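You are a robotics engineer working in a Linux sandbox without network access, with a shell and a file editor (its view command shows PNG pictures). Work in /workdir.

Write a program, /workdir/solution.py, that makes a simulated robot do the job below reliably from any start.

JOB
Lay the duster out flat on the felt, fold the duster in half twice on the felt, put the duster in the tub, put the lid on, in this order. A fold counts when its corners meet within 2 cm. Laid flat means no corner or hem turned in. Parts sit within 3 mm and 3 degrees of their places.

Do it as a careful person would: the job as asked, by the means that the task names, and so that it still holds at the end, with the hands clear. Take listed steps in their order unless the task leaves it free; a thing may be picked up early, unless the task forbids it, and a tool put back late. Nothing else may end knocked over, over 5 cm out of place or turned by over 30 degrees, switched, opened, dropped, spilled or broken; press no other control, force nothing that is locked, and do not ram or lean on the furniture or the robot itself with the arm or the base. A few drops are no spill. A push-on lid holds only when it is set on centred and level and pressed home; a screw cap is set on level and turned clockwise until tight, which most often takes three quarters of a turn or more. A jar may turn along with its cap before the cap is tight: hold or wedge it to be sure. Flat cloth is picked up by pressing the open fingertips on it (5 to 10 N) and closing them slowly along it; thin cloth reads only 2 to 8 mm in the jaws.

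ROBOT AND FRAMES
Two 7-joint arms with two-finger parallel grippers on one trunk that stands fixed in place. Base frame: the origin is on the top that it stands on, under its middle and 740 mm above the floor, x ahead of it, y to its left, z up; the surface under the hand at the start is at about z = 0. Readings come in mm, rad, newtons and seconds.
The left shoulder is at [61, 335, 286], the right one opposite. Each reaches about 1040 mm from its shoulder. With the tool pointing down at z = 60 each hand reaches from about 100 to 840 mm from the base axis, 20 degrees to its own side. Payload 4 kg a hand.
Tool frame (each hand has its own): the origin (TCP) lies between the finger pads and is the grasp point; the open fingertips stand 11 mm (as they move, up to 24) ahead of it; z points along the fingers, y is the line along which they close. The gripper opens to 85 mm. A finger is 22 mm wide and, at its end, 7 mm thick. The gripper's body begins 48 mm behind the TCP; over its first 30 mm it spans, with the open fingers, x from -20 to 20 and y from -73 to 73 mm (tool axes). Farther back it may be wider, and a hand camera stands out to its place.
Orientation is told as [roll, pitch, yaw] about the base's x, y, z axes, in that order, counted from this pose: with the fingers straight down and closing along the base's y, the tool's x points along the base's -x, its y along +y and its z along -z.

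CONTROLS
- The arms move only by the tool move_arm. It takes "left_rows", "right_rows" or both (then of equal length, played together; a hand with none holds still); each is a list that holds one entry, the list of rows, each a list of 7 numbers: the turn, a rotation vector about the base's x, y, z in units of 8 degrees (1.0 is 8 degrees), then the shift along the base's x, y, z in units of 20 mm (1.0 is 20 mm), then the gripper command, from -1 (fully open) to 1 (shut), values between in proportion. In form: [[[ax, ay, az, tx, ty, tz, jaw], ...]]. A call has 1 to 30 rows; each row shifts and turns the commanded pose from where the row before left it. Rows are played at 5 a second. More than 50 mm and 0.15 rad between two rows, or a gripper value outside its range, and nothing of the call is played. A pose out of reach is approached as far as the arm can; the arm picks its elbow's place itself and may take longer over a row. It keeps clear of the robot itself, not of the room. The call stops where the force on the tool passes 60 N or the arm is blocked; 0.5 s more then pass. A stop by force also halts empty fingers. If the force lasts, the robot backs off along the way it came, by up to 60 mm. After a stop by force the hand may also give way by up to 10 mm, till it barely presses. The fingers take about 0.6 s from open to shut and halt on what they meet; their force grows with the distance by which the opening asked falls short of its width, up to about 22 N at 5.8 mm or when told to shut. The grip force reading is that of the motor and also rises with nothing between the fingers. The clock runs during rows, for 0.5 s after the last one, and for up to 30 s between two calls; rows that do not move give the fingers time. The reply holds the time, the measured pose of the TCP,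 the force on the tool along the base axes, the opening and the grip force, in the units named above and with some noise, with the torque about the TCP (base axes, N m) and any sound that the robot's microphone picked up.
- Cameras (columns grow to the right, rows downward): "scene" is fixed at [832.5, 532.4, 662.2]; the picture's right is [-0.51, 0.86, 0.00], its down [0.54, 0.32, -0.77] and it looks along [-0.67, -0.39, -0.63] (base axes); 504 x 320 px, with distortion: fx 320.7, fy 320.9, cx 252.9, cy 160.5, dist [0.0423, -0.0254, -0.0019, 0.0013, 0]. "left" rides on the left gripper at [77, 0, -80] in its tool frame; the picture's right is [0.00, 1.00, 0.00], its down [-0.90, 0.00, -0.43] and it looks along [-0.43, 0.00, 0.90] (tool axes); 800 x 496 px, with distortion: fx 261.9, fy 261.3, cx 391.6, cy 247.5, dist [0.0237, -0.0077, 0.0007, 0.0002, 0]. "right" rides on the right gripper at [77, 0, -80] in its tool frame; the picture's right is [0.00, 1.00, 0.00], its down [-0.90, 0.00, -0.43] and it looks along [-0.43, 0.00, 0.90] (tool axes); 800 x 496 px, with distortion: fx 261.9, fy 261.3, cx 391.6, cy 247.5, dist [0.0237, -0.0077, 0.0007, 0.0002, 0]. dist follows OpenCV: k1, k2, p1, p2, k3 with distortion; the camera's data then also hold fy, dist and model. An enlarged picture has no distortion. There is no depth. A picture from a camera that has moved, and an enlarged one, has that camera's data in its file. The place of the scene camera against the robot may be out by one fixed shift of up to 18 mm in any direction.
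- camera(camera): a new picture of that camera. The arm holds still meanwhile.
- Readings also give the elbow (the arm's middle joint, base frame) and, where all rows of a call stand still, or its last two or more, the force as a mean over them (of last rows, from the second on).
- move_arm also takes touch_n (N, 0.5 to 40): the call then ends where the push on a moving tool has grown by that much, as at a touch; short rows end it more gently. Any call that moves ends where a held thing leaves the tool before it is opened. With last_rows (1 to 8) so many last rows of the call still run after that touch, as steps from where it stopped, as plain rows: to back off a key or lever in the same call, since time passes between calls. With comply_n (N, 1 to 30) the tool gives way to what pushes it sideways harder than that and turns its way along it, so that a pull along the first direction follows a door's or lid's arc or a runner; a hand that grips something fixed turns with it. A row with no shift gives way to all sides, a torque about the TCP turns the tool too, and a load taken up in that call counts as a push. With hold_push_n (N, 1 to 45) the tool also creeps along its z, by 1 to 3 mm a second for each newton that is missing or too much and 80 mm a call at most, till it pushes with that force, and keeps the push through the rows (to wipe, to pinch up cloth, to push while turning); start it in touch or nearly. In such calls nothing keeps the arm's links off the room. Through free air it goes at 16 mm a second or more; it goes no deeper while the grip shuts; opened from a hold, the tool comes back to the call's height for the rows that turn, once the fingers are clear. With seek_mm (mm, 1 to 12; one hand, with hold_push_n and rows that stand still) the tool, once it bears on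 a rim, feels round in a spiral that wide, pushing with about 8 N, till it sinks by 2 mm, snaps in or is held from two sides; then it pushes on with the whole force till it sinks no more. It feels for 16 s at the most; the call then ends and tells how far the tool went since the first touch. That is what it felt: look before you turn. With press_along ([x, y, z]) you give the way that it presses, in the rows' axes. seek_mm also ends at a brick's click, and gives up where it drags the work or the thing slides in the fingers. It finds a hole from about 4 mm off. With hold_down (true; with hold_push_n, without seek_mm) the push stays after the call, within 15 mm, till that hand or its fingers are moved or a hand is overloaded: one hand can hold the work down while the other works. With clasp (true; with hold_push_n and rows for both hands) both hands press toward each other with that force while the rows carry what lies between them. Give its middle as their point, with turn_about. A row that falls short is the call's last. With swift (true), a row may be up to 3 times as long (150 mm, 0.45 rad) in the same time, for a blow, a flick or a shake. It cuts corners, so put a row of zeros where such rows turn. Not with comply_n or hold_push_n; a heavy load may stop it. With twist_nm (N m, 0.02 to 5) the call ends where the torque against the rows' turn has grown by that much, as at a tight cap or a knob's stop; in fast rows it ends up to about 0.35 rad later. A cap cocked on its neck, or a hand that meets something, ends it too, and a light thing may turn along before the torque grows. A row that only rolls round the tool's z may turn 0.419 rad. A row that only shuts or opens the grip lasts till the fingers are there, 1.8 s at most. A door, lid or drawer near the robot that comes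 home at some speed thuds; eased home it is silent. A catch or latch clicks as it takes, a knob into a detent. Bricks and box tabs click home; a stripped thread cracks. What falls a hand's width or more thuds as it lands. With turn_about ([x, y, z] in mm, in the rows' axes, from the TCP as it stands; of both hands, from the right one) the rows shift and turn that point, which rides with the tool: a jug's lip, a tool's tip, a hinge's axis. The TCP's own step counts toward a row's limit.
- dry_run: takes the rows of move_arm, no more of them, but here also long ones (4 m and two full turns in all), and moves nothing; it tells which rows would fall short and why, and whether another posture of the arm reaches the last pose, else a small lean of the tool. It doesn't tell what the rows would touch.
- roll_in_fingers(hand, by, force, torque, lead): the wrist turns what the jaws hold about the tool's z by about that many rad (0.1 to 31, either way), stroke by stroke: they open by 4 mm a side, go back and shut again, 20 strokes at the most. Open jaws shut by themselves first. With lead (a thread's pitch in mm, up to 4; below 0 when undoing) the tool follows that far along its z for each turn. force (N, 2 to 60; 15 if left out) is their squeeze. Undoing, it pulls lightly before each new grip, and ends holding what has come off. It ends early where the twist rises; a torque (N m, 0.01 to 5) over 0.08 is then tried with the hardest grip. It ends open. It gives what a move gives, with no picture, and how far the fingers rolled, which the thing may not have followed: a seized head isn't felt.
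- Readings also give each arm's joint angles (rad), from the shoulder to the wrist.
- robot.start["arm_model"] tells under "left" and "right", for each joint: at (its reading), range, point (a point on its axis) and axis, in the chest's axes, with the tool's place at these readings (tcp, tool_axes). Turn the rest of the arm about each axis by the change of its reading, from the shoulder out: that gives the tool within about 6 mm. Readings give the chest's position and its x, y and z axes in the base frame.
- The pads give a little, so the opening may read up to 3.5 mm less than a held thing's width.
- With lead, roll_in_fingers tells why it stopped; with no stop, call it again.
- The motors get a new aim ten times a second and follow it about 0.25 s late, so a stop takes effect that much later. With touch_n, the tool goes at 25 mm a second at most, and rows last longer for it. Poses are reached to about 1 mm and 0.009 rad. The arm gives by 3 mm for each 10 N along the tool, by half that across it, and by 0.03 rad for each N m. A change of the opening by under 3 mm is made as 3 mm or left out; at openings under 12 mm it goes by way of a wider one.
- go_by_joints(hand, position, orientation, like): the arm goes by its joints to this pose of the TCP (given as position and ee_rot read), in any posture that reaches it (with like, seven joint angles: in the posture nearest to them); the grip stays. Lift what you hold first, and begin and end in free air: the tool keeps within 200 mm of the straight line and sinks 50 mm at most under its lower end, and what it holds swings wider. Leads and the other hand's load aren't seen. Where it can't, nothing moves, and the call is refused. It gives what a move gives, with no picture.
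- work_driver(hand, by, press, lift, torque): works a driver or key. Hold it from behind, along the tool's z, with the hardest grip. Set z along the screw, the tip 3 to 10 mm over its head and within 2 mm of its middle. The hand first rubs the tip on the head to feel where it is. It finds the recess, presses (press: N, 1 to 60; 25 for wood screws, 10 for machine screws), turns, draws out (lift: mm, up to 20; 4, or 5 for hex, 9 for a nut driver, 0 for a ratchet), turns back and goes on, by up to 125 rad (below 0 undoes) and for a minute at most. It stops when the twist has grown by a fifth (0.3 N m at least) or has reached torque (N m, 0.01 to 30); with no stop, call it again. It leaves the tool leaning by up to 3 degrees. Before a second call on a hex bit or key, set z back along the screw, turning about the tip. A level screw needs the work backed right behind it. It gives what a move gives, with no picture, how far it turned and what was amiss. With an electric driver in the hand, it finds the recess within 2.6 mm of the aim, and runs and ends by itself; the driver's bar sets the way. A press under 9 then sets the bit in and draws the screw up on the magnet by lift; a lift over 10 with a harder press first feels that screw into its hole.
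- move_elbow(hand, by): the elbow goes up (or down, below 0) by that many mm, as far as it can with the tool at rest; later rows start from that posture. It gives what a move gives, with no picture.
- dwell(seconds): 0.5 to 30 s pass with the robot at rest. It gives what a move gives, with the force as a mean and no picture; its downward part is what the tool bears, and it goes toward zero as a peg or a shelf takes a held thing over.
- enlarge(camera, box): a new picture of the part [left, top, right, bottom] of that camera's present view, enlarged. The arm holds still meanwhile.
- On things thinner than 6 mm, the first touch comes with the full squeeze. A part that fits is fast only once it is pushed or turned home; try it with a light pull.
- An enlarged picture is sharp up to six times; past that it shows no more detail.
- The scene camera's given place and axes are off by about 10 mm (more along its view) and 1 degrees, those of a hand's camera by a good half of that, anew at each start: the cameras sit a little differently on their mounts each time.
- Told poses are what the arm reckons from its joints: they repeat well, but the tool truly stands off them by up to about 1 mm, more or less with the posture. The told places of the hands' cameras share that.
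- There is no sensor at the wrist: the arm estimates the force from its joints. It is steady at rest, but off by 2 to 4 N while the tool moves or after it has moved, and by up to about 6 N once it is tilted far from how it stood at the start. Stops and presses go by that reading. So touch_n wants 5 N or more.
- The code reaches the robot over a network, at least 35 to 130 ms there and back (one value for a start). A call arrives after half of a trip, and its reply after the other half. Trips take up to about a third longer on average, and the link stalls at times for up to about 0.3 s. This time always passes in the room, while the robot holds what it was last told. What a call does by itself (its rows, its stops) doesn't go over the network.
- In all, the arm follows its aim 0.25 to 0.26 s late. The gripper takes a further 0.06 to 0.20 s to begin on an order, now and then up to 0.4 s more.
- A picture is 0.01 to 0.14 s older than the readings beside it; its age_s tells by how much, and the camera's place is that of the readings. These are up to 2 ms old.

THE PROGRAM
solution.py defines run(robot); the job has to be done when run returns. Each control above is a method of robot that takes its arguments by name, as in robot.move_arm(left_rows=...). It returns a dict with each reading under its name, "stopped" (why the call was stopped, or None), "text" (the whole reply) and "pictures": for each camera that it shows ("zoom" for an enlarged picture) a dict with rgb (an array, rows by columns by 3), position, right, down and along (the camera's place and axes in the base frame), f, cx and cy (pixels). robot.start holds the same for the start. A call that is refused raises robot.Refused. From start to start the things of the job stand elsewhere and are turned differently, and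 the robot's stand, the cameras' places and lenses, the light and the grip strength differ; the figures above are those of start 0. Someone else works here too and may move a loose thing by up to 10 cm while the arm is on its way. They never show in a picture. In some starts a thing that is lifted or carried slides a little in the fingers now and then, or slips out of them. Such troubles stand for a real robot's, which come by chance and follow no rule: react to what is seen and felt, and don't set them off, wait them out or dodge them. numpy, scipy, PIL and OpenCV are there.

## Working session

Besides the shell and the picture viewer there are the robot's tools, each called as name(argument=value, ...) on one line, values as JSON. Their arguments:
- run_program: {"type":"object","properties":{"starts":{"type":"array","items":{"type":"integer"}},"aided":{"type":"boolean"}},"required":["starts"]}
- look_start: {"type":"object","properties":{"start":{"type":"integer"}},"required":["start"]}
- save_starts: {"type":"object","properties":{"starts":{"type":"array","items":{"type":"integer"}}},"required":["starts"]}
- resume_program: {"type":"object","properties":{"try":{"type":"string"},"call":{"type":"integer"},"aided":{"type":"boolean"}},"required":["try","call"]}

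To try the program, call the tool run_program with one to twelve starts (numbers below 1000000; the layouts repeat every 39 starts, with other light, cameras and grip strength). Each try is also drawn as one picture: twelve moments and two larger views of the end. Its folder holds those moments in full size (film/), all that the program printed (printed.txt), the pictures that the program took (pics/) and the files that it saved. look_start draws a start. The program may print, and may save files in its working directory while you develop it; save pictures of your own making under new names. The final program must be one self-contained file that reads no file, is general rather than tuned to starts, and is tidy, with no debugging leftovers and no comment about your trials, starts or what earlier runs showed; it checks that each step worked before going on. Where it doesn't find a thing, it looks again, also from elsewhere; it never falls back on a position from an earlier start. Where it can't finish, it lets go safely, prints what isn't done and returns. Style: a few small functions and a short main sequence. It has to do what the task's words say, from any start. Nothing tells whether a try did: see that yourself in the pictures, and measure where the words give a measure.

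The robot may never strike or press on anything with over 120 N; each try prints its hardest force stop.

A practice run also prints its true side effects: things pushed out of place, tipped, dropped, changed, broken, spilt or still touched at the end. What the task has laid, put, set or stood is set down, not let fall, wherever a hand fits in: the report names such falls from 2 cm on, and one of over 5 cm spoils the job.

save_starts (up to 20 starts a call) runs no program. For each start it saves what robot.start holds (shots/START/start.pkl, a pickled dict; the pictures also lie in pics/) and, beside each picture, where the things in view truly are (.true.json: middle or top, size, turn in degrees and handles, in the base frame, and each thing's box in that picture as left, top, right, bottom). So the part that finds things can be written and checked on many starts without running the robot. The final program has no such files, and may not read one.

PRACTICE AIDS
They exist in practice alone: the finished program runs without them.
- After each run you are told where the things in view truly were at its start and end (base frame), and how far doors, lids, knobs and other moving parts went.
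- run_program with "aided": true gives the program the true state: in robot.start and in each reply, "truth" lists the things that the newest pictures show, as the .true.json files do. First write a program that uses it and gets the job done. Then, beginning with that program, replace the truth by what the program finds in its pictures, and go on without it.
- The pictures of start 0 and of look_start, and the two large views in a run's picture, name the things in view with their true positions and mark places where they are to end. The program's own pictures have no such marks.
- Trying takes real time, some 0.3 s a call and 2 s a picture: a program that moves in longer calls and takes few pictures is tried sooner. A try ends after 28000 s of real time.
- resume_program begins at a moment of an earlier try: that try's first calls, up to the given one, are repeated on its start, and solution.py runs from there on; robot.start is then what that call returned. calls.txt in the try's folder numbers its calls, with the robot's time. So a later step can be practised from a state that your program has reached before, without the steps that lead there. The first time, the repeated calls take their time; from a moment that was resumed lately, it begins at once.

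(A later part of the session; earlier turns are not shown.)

View /workdir/view/m.png

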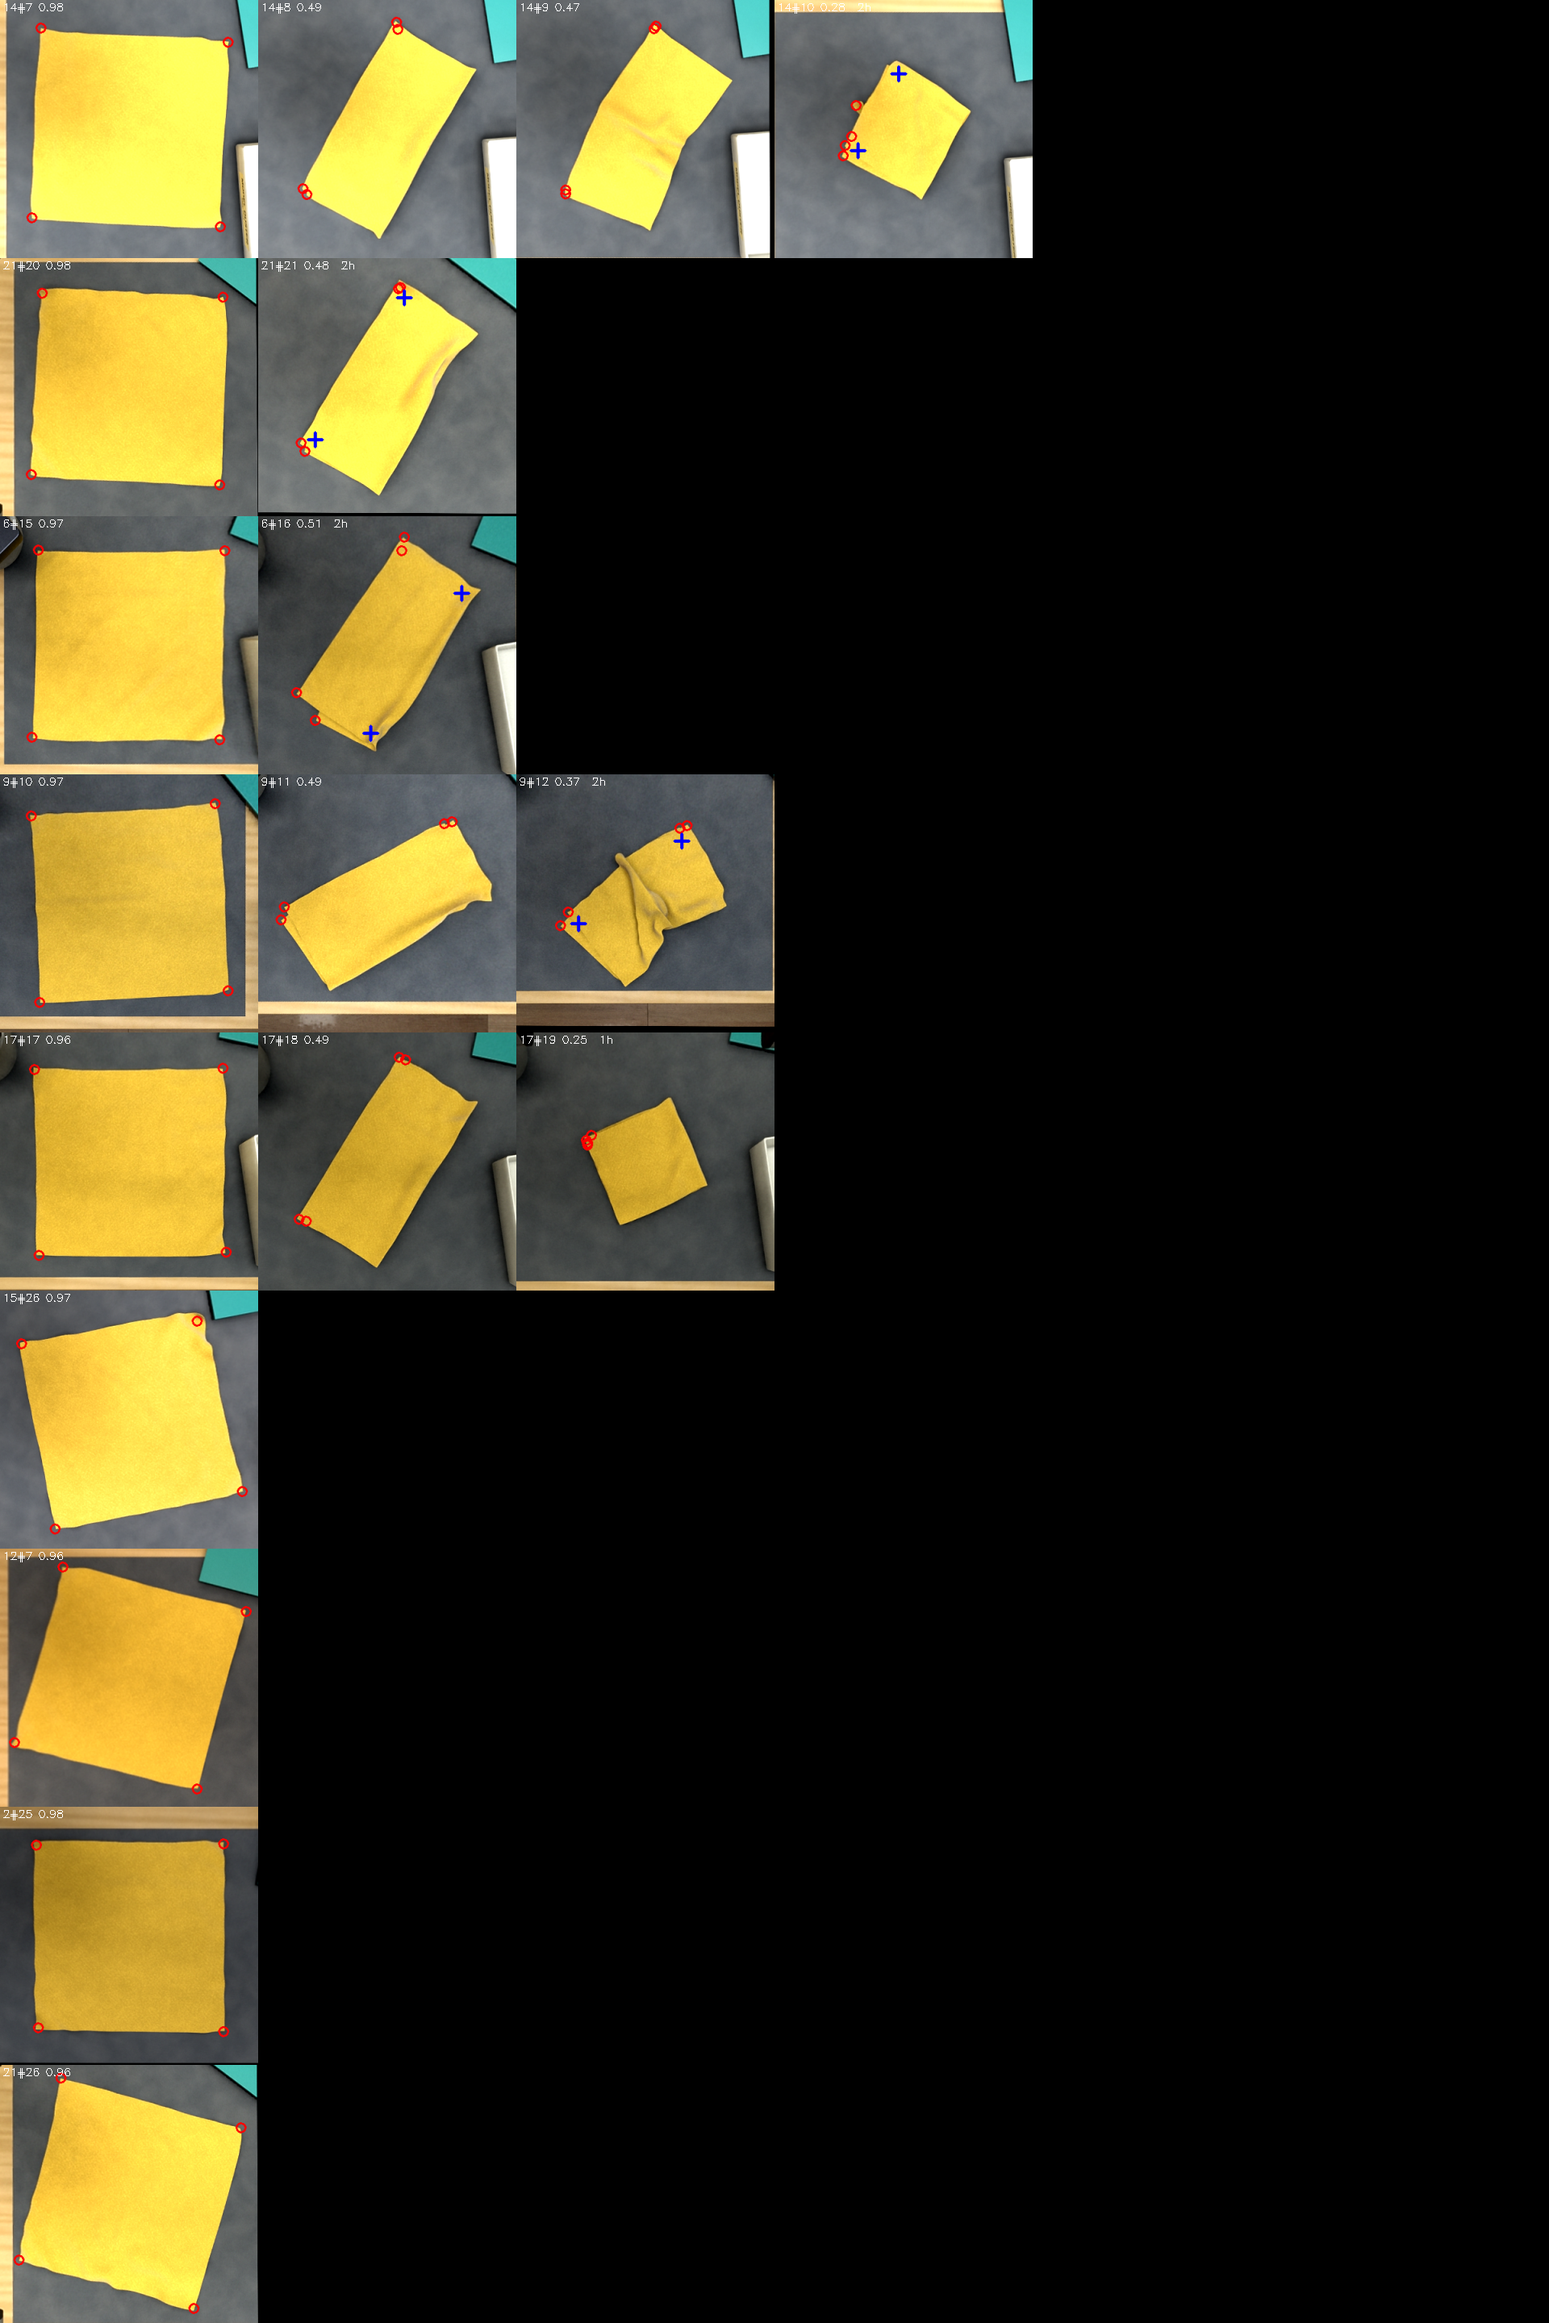

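```bash
cd /workdir; for s in 6 9 2 12; do grep -a -A14 best_fold runs/097_start$s/log.txt | grep -a "best_fold\|wipe\|pinched" | cut -c1-150; echo; done; ls runs/097_start6/pics | sed -n '1,400p' | grep png | tr '\n' ' ' | cut -c1-1500
```

```text
[973]   best_fold r(181,-57,0 y-134 l0) l(363,130,0 y-314 l7) -> r(356,-46,11 y-74 l0) l(286,206,11 y-254 l7) 0s
[1009]   pinched n 333 [('l', 2.9, (2.2), 9.5), ('r', 2.0, (1.4), 8.5)]
[1011]   wipe [('r', 2.0, '(181,-55,1 y-134 l0)'), ('l', 2.9, '(364,130,2 y-313 l7)')]
[1045]   pinched n 340 [('l', 2.0, (2.3), 9.1), ('r', 2.0, (1.3), 9.8)]
[1047]   wipe [('r', 2.0, '(178,-53,1 y-134 l0)'), ('l', 2.0, '(364,129,2 y-314 l7)')]
[1081]   pinched n 347 [('l', 2.0, (2.6), 9.6), ('r', 2.3, (1.2), 11.0)]

[462]   best_fold r(218,-38,0 y-132 l0) l(389,156,0 y-312 l7) -> r(326,-114,11 y-105 l0) l(391,137,11 y-285 l7) 0s
[499]   pinched n 152 [('l', 4.0, (2.4), 9.2), ('r', 2.0, (1.3), 10.6)]
[502]   wipe [('r', 2.0, '(218,-36,1 y-131 l0)'), ('l', 4.0, '(391,155,2 y-312 l6)')]
[530]   wipe [('r', 5.2, '(220,-38,1 y-132 l0)'), ('l', 2.8, '(382,162,2 y-312 l7)')]
[576]   best_fold r(223,-35,0 y-132 l0) l(397,161,0 y-312 l7) -> r(326,-115,11 y-105 l0) l(392,138,11 y-285 l7) 0s
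[605]   pinched n 188 [('l', 2.0, (2.5), 10.3), ('r', 5.2, (1.4), 10.4)]
[608]   wipe [('r', 5.2, '(224,-34,1 y-132 l1)'), ('l', 2.0, '(399,159,2 y-312 l7)')]
[639]   pinched n 195 [('l', 3.2, (2.0), 7.9), ('r', 2.0, (1.4), 8.0)]
[672]   best_fold r(284,31,0 y-17 l17) l(359,8,0 y-197 l7) -> r(313,135,11 y-15 l17) l(390,114,11 y-195 l7) 0s
[701]   pinched n 214 [('l', 2.8, (2.5), 10.3)]
[702]   wipe [('l', 2.8, '(360,7,2 y-197 l7)')]
[734]   pinched n 220 [('l', 4.0, (2.6), 8.8)]
[735]   wipe [('l', 4.0, '(365,21,3 y-197 l7)')]
[761]   pinched n 226 [('l', 3.2, (2.7), 9.1)]

[995]   best_fold r(348,212,0 y-135 l0) l(533,394,0 y-135 l0) -> r(332,301,11 y-165 l0) l(582,370,11 y-165 l0) 0s
[1022]   pinched n 368 [('l', 4.4, (1.6), 8.8), ('r', 4.0, (1.5), 9.1)]
[1024]   wipe [('r', 4.0, '(350,214,2 y-135 l0)'), ('l', 4.4, '(534,394,2 y-135 l0)')]
[1053]   pinched n 375 [('l', 2.9, (1.7), 7.7), ('r', 3.3, (1.4), 8.9)]

[504]   best_fold r(334,213,0 y-149 l0) l(552,344,0 y-149 l0) -> r(334,303,11 y-165 l0) l(579,370,11 y-165 l0) 0s
[531]   pinched n 147 [('l', 2.0, (1.4), 8.0), ('r', 2.0, (1.6), 9.4)]
[533]   wipe [('r', 2.0, '(336,214,2 y-149 l1)'), ('l', 2.0, '(554,344,1 y-149 l0)')]
[565]   pinched n 154 [('l', 2.8, (1.1), 8.1), ('r', 3.2, (1.5), 8.0)]

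000_left.png 000_right.png 000_scene.png 001_scene.png 002_left.png 003_right.png 007_right.png 010_right.png 014_right.png 017_zoom.png 021_left.png 024_left.png 028_left.png 031_zoom.png 037_zoom.png 055_zoom.png 077_zoom.png 080_zoom.png 107_zoom.png 110_zoom.png 133_zoom.png 157_zoom.png 183_zoom.png 208_zoom.png 263_zoom.png 267_left.png 268_right.png 284_zoom.png 306_zoom.png 316_zoom.png 325_zoom.png 330_right.png 331_left.png 348_zoom.png 366_zoom.png 369_right.png 370_left.png 371_right.png 372_left.png 377_right.png 378_left.png 384_right.png 385_left.png 392_right.png 393_left.png 401_zoom.png 424_zoom.png 427_zoom.png 449_zoom.png 458_zoom.png 461_right.png 462_left.png 479_zoom.png 490_zoom.png 494_right.png 495_left.png 508_zoom.png 518_zoom.png 534_zoom.png 
```

```bash
cd /workdir; ls; wc -l src/*.py; cat src/a_head.py src/c_motion.py
```

```text
dev
pics
runs
shots
solution.py
src
src_080
src_096
start0
view
   65 src/a_head.py
  202 src/b_vision.py
  201 src/c_motion.py
  228 src/d_bench.py
  389 src/e_cloth.py
  187 src/f_fold.py
  243 src/f_tub.py
  140 src/z_dev.py
 1655 total
"""Spread the duster on the felt, fold it twice, put it in the tub and put the lid on.

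Places and directions on the table are complex numbers (x + iy, mm, base frame); angles are in rad.
"""
from collections import namedtuple
from contextlib import suppress
from itertools import permutations, product

import cv2
import numpy as np
from scipy.ndimage import gaussian_filter1d, maximum_filter1d
from scipy.optimize import least_squares
from scipy.spatial.transform import Rotation

Square = namedtuple('Square', 'at axis side')
Kind = namedtuple('Kind', 'name side top edge_colour')  # edge_colour: RGB mix that rises on leaving it
Pose = namedtuple('Pose', 'at z yaw lean')  # of the shut fingertips; lean points the way they slant
Grip = namedtuple('Grip', 'at inward')  # middle between the open fingers; the line they close along
Corner = namedtuple('Corner', 'at inward angle blunt index')
Lay = namedtuple('Lay', 'length run behind spots')  # what hangs; how far it is drawn; hands to its middle; (cost, middle, way)s
Move = namedtuple('Move', 'grips ahead lay')  # ahead points from the cloth to the side that it is held by

FELT = Kind('felt', 420, 0, (1, 0, -1))
TUB = Kind('tub', 190, 50, (0, 0, -1))
FULL_TUB = TUB._replace(name='tub with the duster')
LID = Kind('lid', 192, 10, (2, -2, 0))
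SEATED_LID = LID._replace(top=53)
DUSTER_SIDE = 297
FELT_TO_WALL = 540
PATIENCE = 2400  # seconds for the work on the duster
QUARTERS = 1j ** np.arange(4)

HANDS = ('left', 'right')
OTHER = {'left': 'right', 'right': 'left'}
SHOULDER = {'left': 61 + 335j, 'right': 61 - 335j}
SHOULDER_Z, UPPER_ARM, FOREARM, WRIST_TO_TIP, TCP_TO_TIP, OPEN = 286, 421, 314, 333, 24, 85
MAST = -12 + 0j


class Hitch(Exception):
    """A step went wrong in a way that another try may mend."""


def unit(v):
    return v / abs(v)


def along(v, direction):
    return (v * np.conj(direction)).real


def xyz(at, z):
    return np.stack(np.broadcast_arrays(np.real(at), np.imag(at), z), -1).astype(float)


def grid(centre, half, step, axis=1):
    line = np.arange(-half, half + step / 2, step)
    return centre + axis * (line[None, :] + 1j * line[:, None])


def outside(square, points):
    """How far the points lie outside the square; below zero inside it."""
    local = (points - square.at) / square.axis
    return np.maximum(abs(local.real), abs(local.imag)) - square.side / 2


# ---------------------------------------------------------------- arms

# Balls (x, y, height over the fingertips, radius) that cover a hand with its camera.
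HAND_BALLS = np.array([(0, y * side, z, r) for y, z, r in ((20, 12, 10), (32, 50, 18), (44, 85, 20)) for side in (1, -1)]
                      + [(0, 0, z, 42) for z in (115, 165, 220, 275, 333)]
                      + [(-77, 0, 112, 24), (36, 0, 130, 22), (-60, 20, 195, 30), (-60, -20, 195, 30)], float)
MAST_BALLS = np.array([(-10, 0, 30, 46), (35, 0, 90, 26), (-20, 0, 90, 30), (-70, 0, 90, 26), (-110, 0, 90, 26)]
                      + [(-15 - 0.27 * z, 0, 100 + z, 20) for z in range(30, 700, 45)], float)
BASE_BALLS = np.array([(60, y, z, 48) for y in (330, -330) for z in range(30, 320, 55)], float)
JOINT_7_SENSE = {'left': -1, 'right': 1}
ANY_LEAN = [0j] + [size * np.exp(1j * way) for size in np.arange(0.15, 0.95, 0.15) for way in np.arange(12) * np.pi / 6]
SIDE_LEAN = 0.12 * np.array([0, 1, -1, 2, -2, 3, -3, 4, -4, 5, -5])
OUT = 14  # the cost from which a pose or a plan is not tried


def tilt(lean):
    return Rotation.from_rotvec([lean.imag, -lean.real, 0])


def attitude(pose):
    return tilt(complex(pose.lean)) * Rotation.from_rotvec([0, 0, pose.yaw])


def backed_off(pose, distance):
    x, y, z = attitude(pose).apply([0, 0, distance])
    return pose._replace(at=pose.at + complex(x, y), z=pose.z + z)


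def raised(poses, by):
    return {hand: pose._replace(z=pose.z + by) for hand, pose in poses.items()}


def between(a, b, share):
    return Pose(*(p + (q - p) * share for p, q in zip(a, b)))


def distance(a, b):
    return np.hypot(abs(b.at - a.at), b.z - a.z)


def bearing(hand, at):
    return np.angle(at - SHOULDER[hand])


def wound(hand, at, yaw):
    """The same yaw, wound so that it lies in the last joint's range."""
    return bearing(hand, at) - (bearing(hand, at) - yaw) % (2 * np.pi)


def arm_balls(hand, pose):
    """Balls that cover the hand and the arm with its elbow up, and how far the posture nears the arm's limits."""
    turn = attitude(pose).as_matrix()
    tip, shoulder = xyz(pose.at, pose.z), xyz(SHOULDER[hand], SHOULDER_Z)
    wrist = tip + turn[:, 2] * WRIST_TO_TIP
    out, span = complex(*(wrist - shoulder)[:2]), np.linalg.norm(wrist - shoulder)
    rise = np.arctan2(wrist[2] - SHOULDER_Z, abs(out)) + np.arccos(
        np.clip((span ** 2 + UPPER_ARM ** 2 - FOREARM ** 2) / (2 * span * UPPER_ARM), -1, 1))
    elbow = shoulder + UPPER_ARM * xyz(unit(out) * np.cos(rise), np.sin(rise))
    bend = np.arccos((elbow - wrist) @ turn[:, 2] / np.linalg.norm(elbow - wrist))
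    excess = [(span - 700) / 10, (300 - span) / 15, (bend - 1.85) / 0.06, (-UPPER_ARM * np.cos(rise) - 40) / 25,
              (abs(pose.yaw - np.angle(out) + np.pi) - 2.2) / 0.2, (abs(np.angle(out)) - 2.4) / 0.2]
    links = np.vstack([np.linspace(wrist, elbow, 6)[1:], np.linspace(elbow, shoulder, 7)[1:-1]])
    hand_part = np.c_[tip + HAND_BALLS[:, :3] @ turn.T, HAND_BALLS[:, 3]]
    return np.vstack([hand_part, np.c_[links, np.full(len(links), 46)]]), excess


def gap(a, b):
    return (np.linalg.norm(a[:, None, :3] - b[None, :, :3], axis=2) - a[:, None, 3] - b[None, :, 3]).min()


def crowding(poses):
    """The cost of the two arms being near each other or crossed."""
    if len(poses) < 2:
        return 0
    balls = [arm_balls(hand, pose)[0] for hand, pose in poses.items()]
    for arm in balls:
        arm[len(HAND_BALLS):, 3] += 20
    ways = {hand: pose.at - SHOULDER[hand] for hand, pose in poses.items()}
    crossed = all(along(SHOULDER[OTHER[hand]] - SHOULDER[hand], 1j * way) * along(poses[OTHER[hand]].at - SHOULDER[hand], 1j * way) < 0
                  for hand, way in ways.items())
    return max(0, (25 - gap(*balls)) / 7) ** 2 + 8 * crossed


class Arms:
    """Moves the hands along paths: lists of {hand: Pose}."""

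    def __init__(self, robot):
        self.robot, self.state = robot, robot.start
        self.jaws = {hand: OPEN for hand in HANDS}

    def pose(self, hand):
        turn = Rotation.from_euler('xyz', self.state[hand + '_ee_rot'])
        down = turn.apply([0, 0, -1])
        x, y, z = self.state[hand + '_position'] + TCP_TO_TIP * down
        lean = complex(*down[:2]) / np.sinc(np.arccos(np.clip(-down[2], -1, 1)) / np.pi)
        yaw = (tilt(lean).inv() * turn).as_rotvec()[2]
        near = bearing(hand, complex(x, y)) - np.pi + JOINT_7_SENSE[hand] * self.state[hand + '_joint angles'][6]
        return Pose(complex(x, y), z, near + np.angle(np.exp(1j * (yaw - near))), lean)

    def poses(self, hands=HANDS):
        return {hand: self.pose(hand) for hand in hands}

    def holds(self, hand):
        return self.jaws[hand] == 0 and self.state[hand + '_gripper_force'] > 3 and self.state[hand + '_opening'] > 0.5

    def rows(self, path, step, turn):
        now, rows = self.poses({hand for stop in path for hand in stop}), {}
        for stop in path:
            goals = {**now, **stop}
            count = max(max(distance(a, b) / step, (abs(b.yaw - a.yaw) + abs(b.lean - a.lean)) / turn)
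                        for a, b in zip(now.values(), goals.values()))
            for hand in now:
                poses = [between(now[hand], goals[hand], share) for share in np.linspace(0, 1, int(count) + 2)]
                places = np.array([xyz(*backed_off(pose, TCP_TO_TIP)[:2]) for pose in poses])
                turns = [(attitude(b) * attitude(a).inv()).as_rotvec(degrees=True) for a, b in zip(poses, poses[1:])]
                rows.setdefault(hand, []).extend(
                    np.r_[t / 8, shift / 20, 1 - 2 * self.jaws[hand] / OPEN].tolist() for t, shift in zip(turns, np.diff(places, axis=0)))
            now = goals
        return rows

    def can_follow(self, path):
        for coarse in (1, 2, 4, 8):
            rows = self.rows(path, 120 * coarse, 0.5 * coarse)
            if max(map(len, rows.values())) <= 30:
                break
        try:
            reply = self.robot.dry_run(**{hand + '_rows': [some] for hand, some in rows.items()})
        except self.robot.Refused:
            return False
        return not any('fall short' in key for key in reply)

    def play(self, rows, **options):
        """Plays the rows; tells why they were stopped, if they were."""
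        for first in range(0, max(map(len, rows.values())), 30):
            self.state = self.robot.move_arm(**{hand + '_rows': [some[first:first + 30]] for hand, some in rows.items()}, **options)
            if self.state['stopped']:
                return self.state['stopped']

    def follow(self, path, step=40):
        """Follows the path to its end; cloth that only settles in the fingers does not end it."""
        holders = [hand for hand in HANDS if self.holds(hand)]
        stopped = self.play(self.rows(path, step, 0.14))
        if not all(map(self.holds, holders)):
            raise Hitch('the duster slipped out of the fingers')
        if stopped and holders and 'left the tool' in stopped:
            hand = holders[0]
            now, stops = self.pose(hand), [stop[hand] for stop in path if hand in stop]
            detours = [distance(a, now) + distance(now, b) - distance(a, b) for a, b in zip(stops, stops[1:])] + [10]
            return self.follow(path[(np.argmin(detours) + 1) % len(detours):], step)
        for hand, goal in path[-1].items():
            pose = self.pose(hand)
            if stopped or abs(pose.at - goal.at) > 8 or abs(pose.z - goal.z) > 15 or abs(pose.yaw - goal.yaw) > 0.1:
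                raise Hitch(f'the {hand} hand did not get there: {stopped}')

    def feel(self, path, step, force):
        """Follows the path until a hand feels this force; tells whether it did."""
        return bool(self.play(self.rows(path, step, 0.14), touch_n=force))

    def set_jaws(self, hands, opening):
        self.jaws.update({hand: opening for hand in hands})
        self.play({hand: [[0] * 6 + [1 - 2 * opening / OPEN]] * 2 for hand in hands})

    def rub(self, shifts, opening, force, settle):
        """Slowly sets the jaws while each hand shifts as given; with a force, the fingertips press down meanwhile."""
        change = max(abs(self.jaws[hand] - opening) for hand in shifts)
        rows, count = {}, int(change // 4.5) + 1 if change else 8
        for hand, shift in shifts.items():
            widths = np.r_[[self.jaws[hand]] * settle, np.linspace(self.jaws[hand], opening, count + 1)[1:], [opening] * 2]
            steps = np.r_[[0] * settle, [shift / count] * count, 0, 0] + 0.12 * (-1) ** np.arange(len(widths))
            rows[hand] = [[0, 0, 0, s.real / 20, s.imag / 20, 0, 1 - 2 * w / OPEN] for s, w in zip(steps + 0j, widths)]
            self.jaws[hand] = opening
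        self.play(rows, **{'hold_push_n': force} if force else {})

    def right_elbows(self, hands):
        for hand in hands:
            wrist = backed_off(self.pose(hand), WRIST_TO_TIP).at
            elbow = complex(*self.state[hand + '_elbow'][:2])
            if abs(along(elbow - SHOULDER[hand], 1j * unit(wrist - SHOULDER[hand]))) > 90:
                try:
                    self.state = self.robot.move_elbow(hand=hand, by=150)
                except self.robot.Refused:
                    pass


def air_way(hand, start, goal, height, swing):
    """Up to the height, across and down. Across is straight, or a swing round the shoulder at this share of the reach."""
    a, b = (pose._replace(z=max(pose.z, height)) for pose in (start, goal))
    way = [between(a, b, share) for share in np.linspace(0, 1, 4)]
    if swing:
        arc = np.exp(np.linspace(np.log(a.at - SHOULDER[hand]), np.log(b.at - SHOULDER[hand]), 4)) * [1, swing, swing, 1]
        way = [pose._replace(at=SHOULDER[hand] + at) for pose, at in zip(way, arc)]
    return way + [goal]


def air_paths(now, goals):
    """Paths through the air, the plainest first: the hands together, then one after the other."""
    for orders in ([None], list(permutations(goals)) * (len(goals) > 1)):
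        for swings, height, order in product(product((0, 1, 0.65), repeat=len(goals)), (130, 300), orders):
            legs = {hand: air_way(hand, now[hand], goals[hand], height, swing) for hand, swing in zip(goals, swings)}
            yield [{hand: pose} for hand in order for pose in legs[hand]] if order else [dict(zip(legs, stop)) for stop in zip(*legs.values())]
```

```bash
cd /workdir; cat src/b_vision.py
```

```text
# ---------------------------------------------------------------- pictures

class View:
    """A picture with its camera's geometry; `mount` corrects the camera's told place and axes."""

    def __init__(self, picture, mount=np.zeros(6)):
        self.picture, self.mount = picture, mount
        self.rgb = np.asarray(picture['rgb'], np.float32)
        self.red, self.blue, self.light = tones(self.rgb)
        self.wood = (abs(self.red) < 0.08) & (abs(self.blue) < 0.1) & (self.light > -0.35)
        self.warm = (self.red > -0.13) & (self.red < 0.15) & (self.light > -1.6)

    def frame(self, mount):
        told = np.array([self.picture[k] for k in ('right', 'down', 'along')], float)
        axes = Rotation.from_rotvec(mount[3:] / 1000).as_matrix() @ told
        return np.array(self.picture['position']) + mount[:3] @ told, axes

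    def rays(self, points, z):
        place, axes = self.frame(self.mount)
        return (xyz(points, z) - place) @ axes.T

    def landing(self, rays, z, mount):
        place, axes = self.frame(mount)
        ways = rays @ axes
        hits = place + ways * ((z - place[2]) / ways[:, 2])[:, None]
        return hits[:, 0] + 1j * hits[:, 1]

    def read(self, image, points, z):
        """The image's values at these points of the level plane z; zero where they are not in view."""
        lens, rays = self.picture, self.rays(points, z)
        x, y = (rays[..., i] / np.maximum(rays[..., 2], 1) for i in (0, 1))
        k1, k2, p1, p2 = lens.get('dist', np.zeros(5))[:4]
        r2 = x * x + y * y
        radial = 1 + k1 * r2 + k2 * r2 * r2
        u = lens['cx'] + lens['f'] * (x * radial + 2 * p1 * x * y + p2 * (r2 + 2 * x * x))
        v = lens['cy'] + lens.get('fy', lens['f']) * (y * radial + 2 * p2 * x * y + p1 * (r2 + 2 * y * y))
        u[r2 > 3.5] = -9
        return cv2.remap(np.float32(image), np.float32(u), np.float32(v), cv2.INTER_LINEAR)

    def shows(self, kind):
        """Which pixels have that thing's colour."""
        if kind.name == 'lid':
            return self.red < -0.35
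        grey = (abs(self.red + 0.19) < 0.08) & (abs(self.blue - 0.36) < 0.14)
        if kind is FELT:
            return grey & (abs(self.light + 0.5) < 0.4)
        return grey & (self.light > 0) | (kind is FULL_TUB) & self.warm & (self.blue < -0.16)


def tones(rgb):
    """Log redness, blueness and lightness of each pixel, counted from those of the wooden top."""
    log = np.log(cv2.GaussianBlur(rgb, (0, 0), 0.7) + 4)
    tone = np.dstack([log[..., 0] - log[..., 1], log[..., 2] - log[..., 1], log[..., 1]])
    sample, wood = tone[::4, ::4].reshape(-1, 3), np.array([0.19, -0.37, 5.1])
    for spread in (0.15, 0.1, 0.07):
        like = sample[(abs(sample - wood) < [spread, spread, 0.4]).all(1)]
        if len(like) > 100:
            wood = np.median(like, 0)
    return np.moveaxis(tone - wood.astype(np.float32), -1, 0)


def search(views, kind, around, radius):
    """The square of that kind that fits the views best, to some mm, or None."""
    step = 6
    points = grid(around, radius + kind.side * 0.7, step)
    votes = sum(view.read(view.shows(kind) - (1.0 * view.wood if kind is FELT else 0.5 * ~view.shows(kind)), points, kind.top)
                for view in views)
    size, box = len(points), round(kind.side / step) | 1
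    middle, found = (size - 1) / 2, []
    for degrees in range(0, 90, 2):
        turned = cv2.warpAffine(votes, cv2.getRotationMatrix2D((middle, middle), degrees, 1), (size, size))
        inner, outer = (cv2.boxFilter(turned, -1, (n, n), normalize=False, borderType=cv2.BORDER_CONSTANT)
                        for n in (box, box + 8))
        _, score, _, (col, row) = cv2.minMaxLoc(2 * inner - outer)
        axis = np.exp(1j * np.radians(degrees))
        found.append((score, Square(around + axis * step * complex(col - middle, row - middle), axis, kind.side)))
    score, square = max(found, key=lambda entry: entry[0])
    return square if score > 0.3 * box * box else None


def edge_rays(view, kind, square, span):
    """Camera rays to the colour edges near the square's sides, and the side that each belongs to."""
    offsets = np.arange(-span - 2, span + 2.1, 0.5)
    sides = np.repeat(QUARTERS, 40)
    feet = square.side * (0.5 + 1j * np.tile(np.linspace(-0.46, 0.46, 40), 4))
    points = square.at + square.axis * sides[:, None] * (feet[:, None] + offsets)
    profile = view.read(view.rgb @ np.float32(kind.edge_colour), points, kind.top)
    in_view = view.read(view.light > -1.2, points, kind.top)[:, :len(offsets) // 2 + 4].min(1) > 0.9
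    slope = gaussian_filter1d(profile, 1.5, axis=1, order=1)
    rows, peak = np.arange(len(feet)), slope[:, 3:-3].argmax(1) + 3
    before, top, after = (slope[rows, peak + k] for k in (-1, 0, 1))
    shift = 0.5 * np.clip((before - after) / np.minimum(2 * (before - 2 * top + after), -1e-6), -1, 1)
    good = in_view & (top > 3)
    return view.rays(points[rows, peak] + square.axis * sides * shift, kind.top)[good], sides[good]


def refine(views, kind, square, calibrate=False):
    """Fits the square to its edges: with its apparent size, or else with the camera's mount. None if unseen."""
    for span in (16, 7, 3):
        edges = [edge_rays(view, kind, square, span) for view in views]

        def misses(x):
            mount = x[3:] if calibrate else views[0].mount
            side = kind.side if calibrate else x[3]
            gaps = [along(view.landing(rays, kind.top, mount) - complex(*x[:2]), sides * np.exp(1j * x[2])) - side / 2
                    for view, (rays, sides) in zip(views, edges)]
            softened = np.arcsinh(np.concatenate(gaps) * 9 / span) * span / 9
            return np.r_[softened, x[3:] / 8 if calibrate else (side - kind.side) / 20]

        start = [square.at.real, square.at.imag, np.angle(square.axis), *(views[0].mount if calibrate else [square.side])]
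        fit = least_squares(misses, start, x_scale='jac')
        square = Square(complex(*fit.x[:2]), np.exp(1j * fit.x[2]), kind.side if calibrate else fit.x[3])
        for view in views if calibrate else ():
            view.mount = fit.x[3:]
    return square if (abs(fit.fun) < 0.6).sum() > 50 * len(views) else None


def locate(view, kind, around, radius):
    """The square of that kind near that place, as exactly as the view shows it, or None."""
    rough = search([view], kind, around, radius)
    return rough and (refine([view], kind, rough) or rough)


def strayed(view, kind, square):
    """Whether the view shows much of that thing beside the place where it should be."""
    points = grid(square.at, kind.side / 2 + 100, 5, square.axis)
    seen = view.read(view.shows(kind), points, 0) * view.read(view.shows(kind), points, kind.top)
    return seen[outside(square, points) > 12].sum() * 5 ** 2 > 1000


def duster_ring(views, around, radius, step, felt, tub):
    """The duster's outline on the table as points 2 mm apart, anticlockwise, or None."""
    points = grid(around, radius, step)
    limit = np.where(outside(felt, points) < -3 * step, 0.03, -0.16)
    mask = np.zeros(points.shape, bool)
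    for view in views:
        mask |= (view.read(view.blue, points, 2) < limit) & (view.read(view.warm, points, 2) > 0.5)
    if tub:
        mask &= outside(tub, points) > 0
    mask = cv2.morphologyEx(np.uint8(mask), cv2.MORPH_OPEN, np.ones((2, 2) if step > 3 else (3, 3)))
    contours = cv2.findContours(mask, cv2.RETR_EXTERNAL, cv2.CHAIN_APPROX_NONE)[0]
    contour = max(contours, key=cv2.contourArea, default=None)
    if contour is None or cv2.contourArea(contour) * step ** 2 < 3000:
        return None
    ring = gaussian_filter1d(points[contour[:, 0, 1], contour[:, 0, 0]], 1, mode='wrap')
    ring = ring if area(ring) > 0 else ring[::-1]
    way = np.cumsum(abs(ring - np.roll(ring, 1)))
    return np.interp(np.arange(0, way[-1], 2), way, ring, period=way[-1])


def area(ring):
    return (np.conj(ring) * np.roll(ring, -1)).imag.sum() / 2


def corners_of(ring):
    """The outline's jutting corners in their order; blunt is how much of the tip is missing."""
    turn = np.angle((np.roll(ring, -12) - ring) / (ring - np.roll(ring, 12)))
    corners = []
    for index in np.flatnonzero((turn > 0.5) & (turn == maximum_filter1d(turn, 19, mode='wrap'))):
        near = np.roll(ring, -index)
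        before, after = near[-13:-5].mean(), near[6:14].mean()
        back, forth = unit(near[-23:-15].mean() - before), unit(near[16:24].mean() - after)
        angle = np.angle(back / forth) % (2 * np.pi)
        if 0.2 < angle < 2.7:
            inward = unit(back + forth)
            tip = min(near[np.arange(-8, 9)], key=lambda point: along(point, inward))
            corners.append(Corner(tip, inward, angle, along(tip - crossing(before, back, after, forth), inward), index))
    return corners


def sides_of(ring, corners):
    """(corner, next corner, how far the outline between them strays from straight) all round."""
    for a, b in zip(corners, corners[1:] + corners[:1]):
        if a is not b:
            points = np.roll(ring, -a.index)[:(b.index - a.index) % len(ring)]
            yield a, b, abs(along(points - a.at, 1j * unit(b.at - a.at))).max()


def quad_of(ring):
    """Where the lines along the four sides of a roughly oblong outline meet, anticlockwise, a longest side first."""
    box = cv2.boxPoints(cv2.minAreaRect(np.float32(np.c_[ring.real, ring.imag]))) @ [1, 1j]
    ends = sorted(np.argmin(abs(ring - corner)) for corner in box)
    lines = []
    for first, last in zip(ends, ends[1:] + [ends[0] + len(ring)]):
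        stretch = np.take(ring, np.linspace(first, last + 1, 40).astype(int), mode='wrap')
        lines.append((stretch[5:20].mean(), stretch[20:35].mean() - stretch[5:20].mean()))
    quad = np.array([crossing(*lines[k - 1], *lines[k]) for k in range(4)])
    return np.roll(quad, -np.argmax(abs(np.roll(quad, -1) - quad)))


def crossing(point, way, other_point, other_way):
    return point + way * along(other_point - point, 1j * other_way) / (along(way, 1j * other_way) or 1e-9)


def still_there(view, ring, near, slack):
    """Whether the duster's outline near that place is still where the ring has it."""
    outward = -1j * unit(np.roll(ring, -3) - np.roll(ring, 3))
    points = (ring + outward * np.array([[-slack], [slack]]))[:, abs(ring - near) < 80]
    inner, outer = view.read(view.blue < -0.16, points, 2) > 0.5
    clear = view.read(view.light > -1, points, 2).min(0) > 0.9
    return ((~inner | outer) & clear).sum() <= 0.4 * clear.sum() + 2
```

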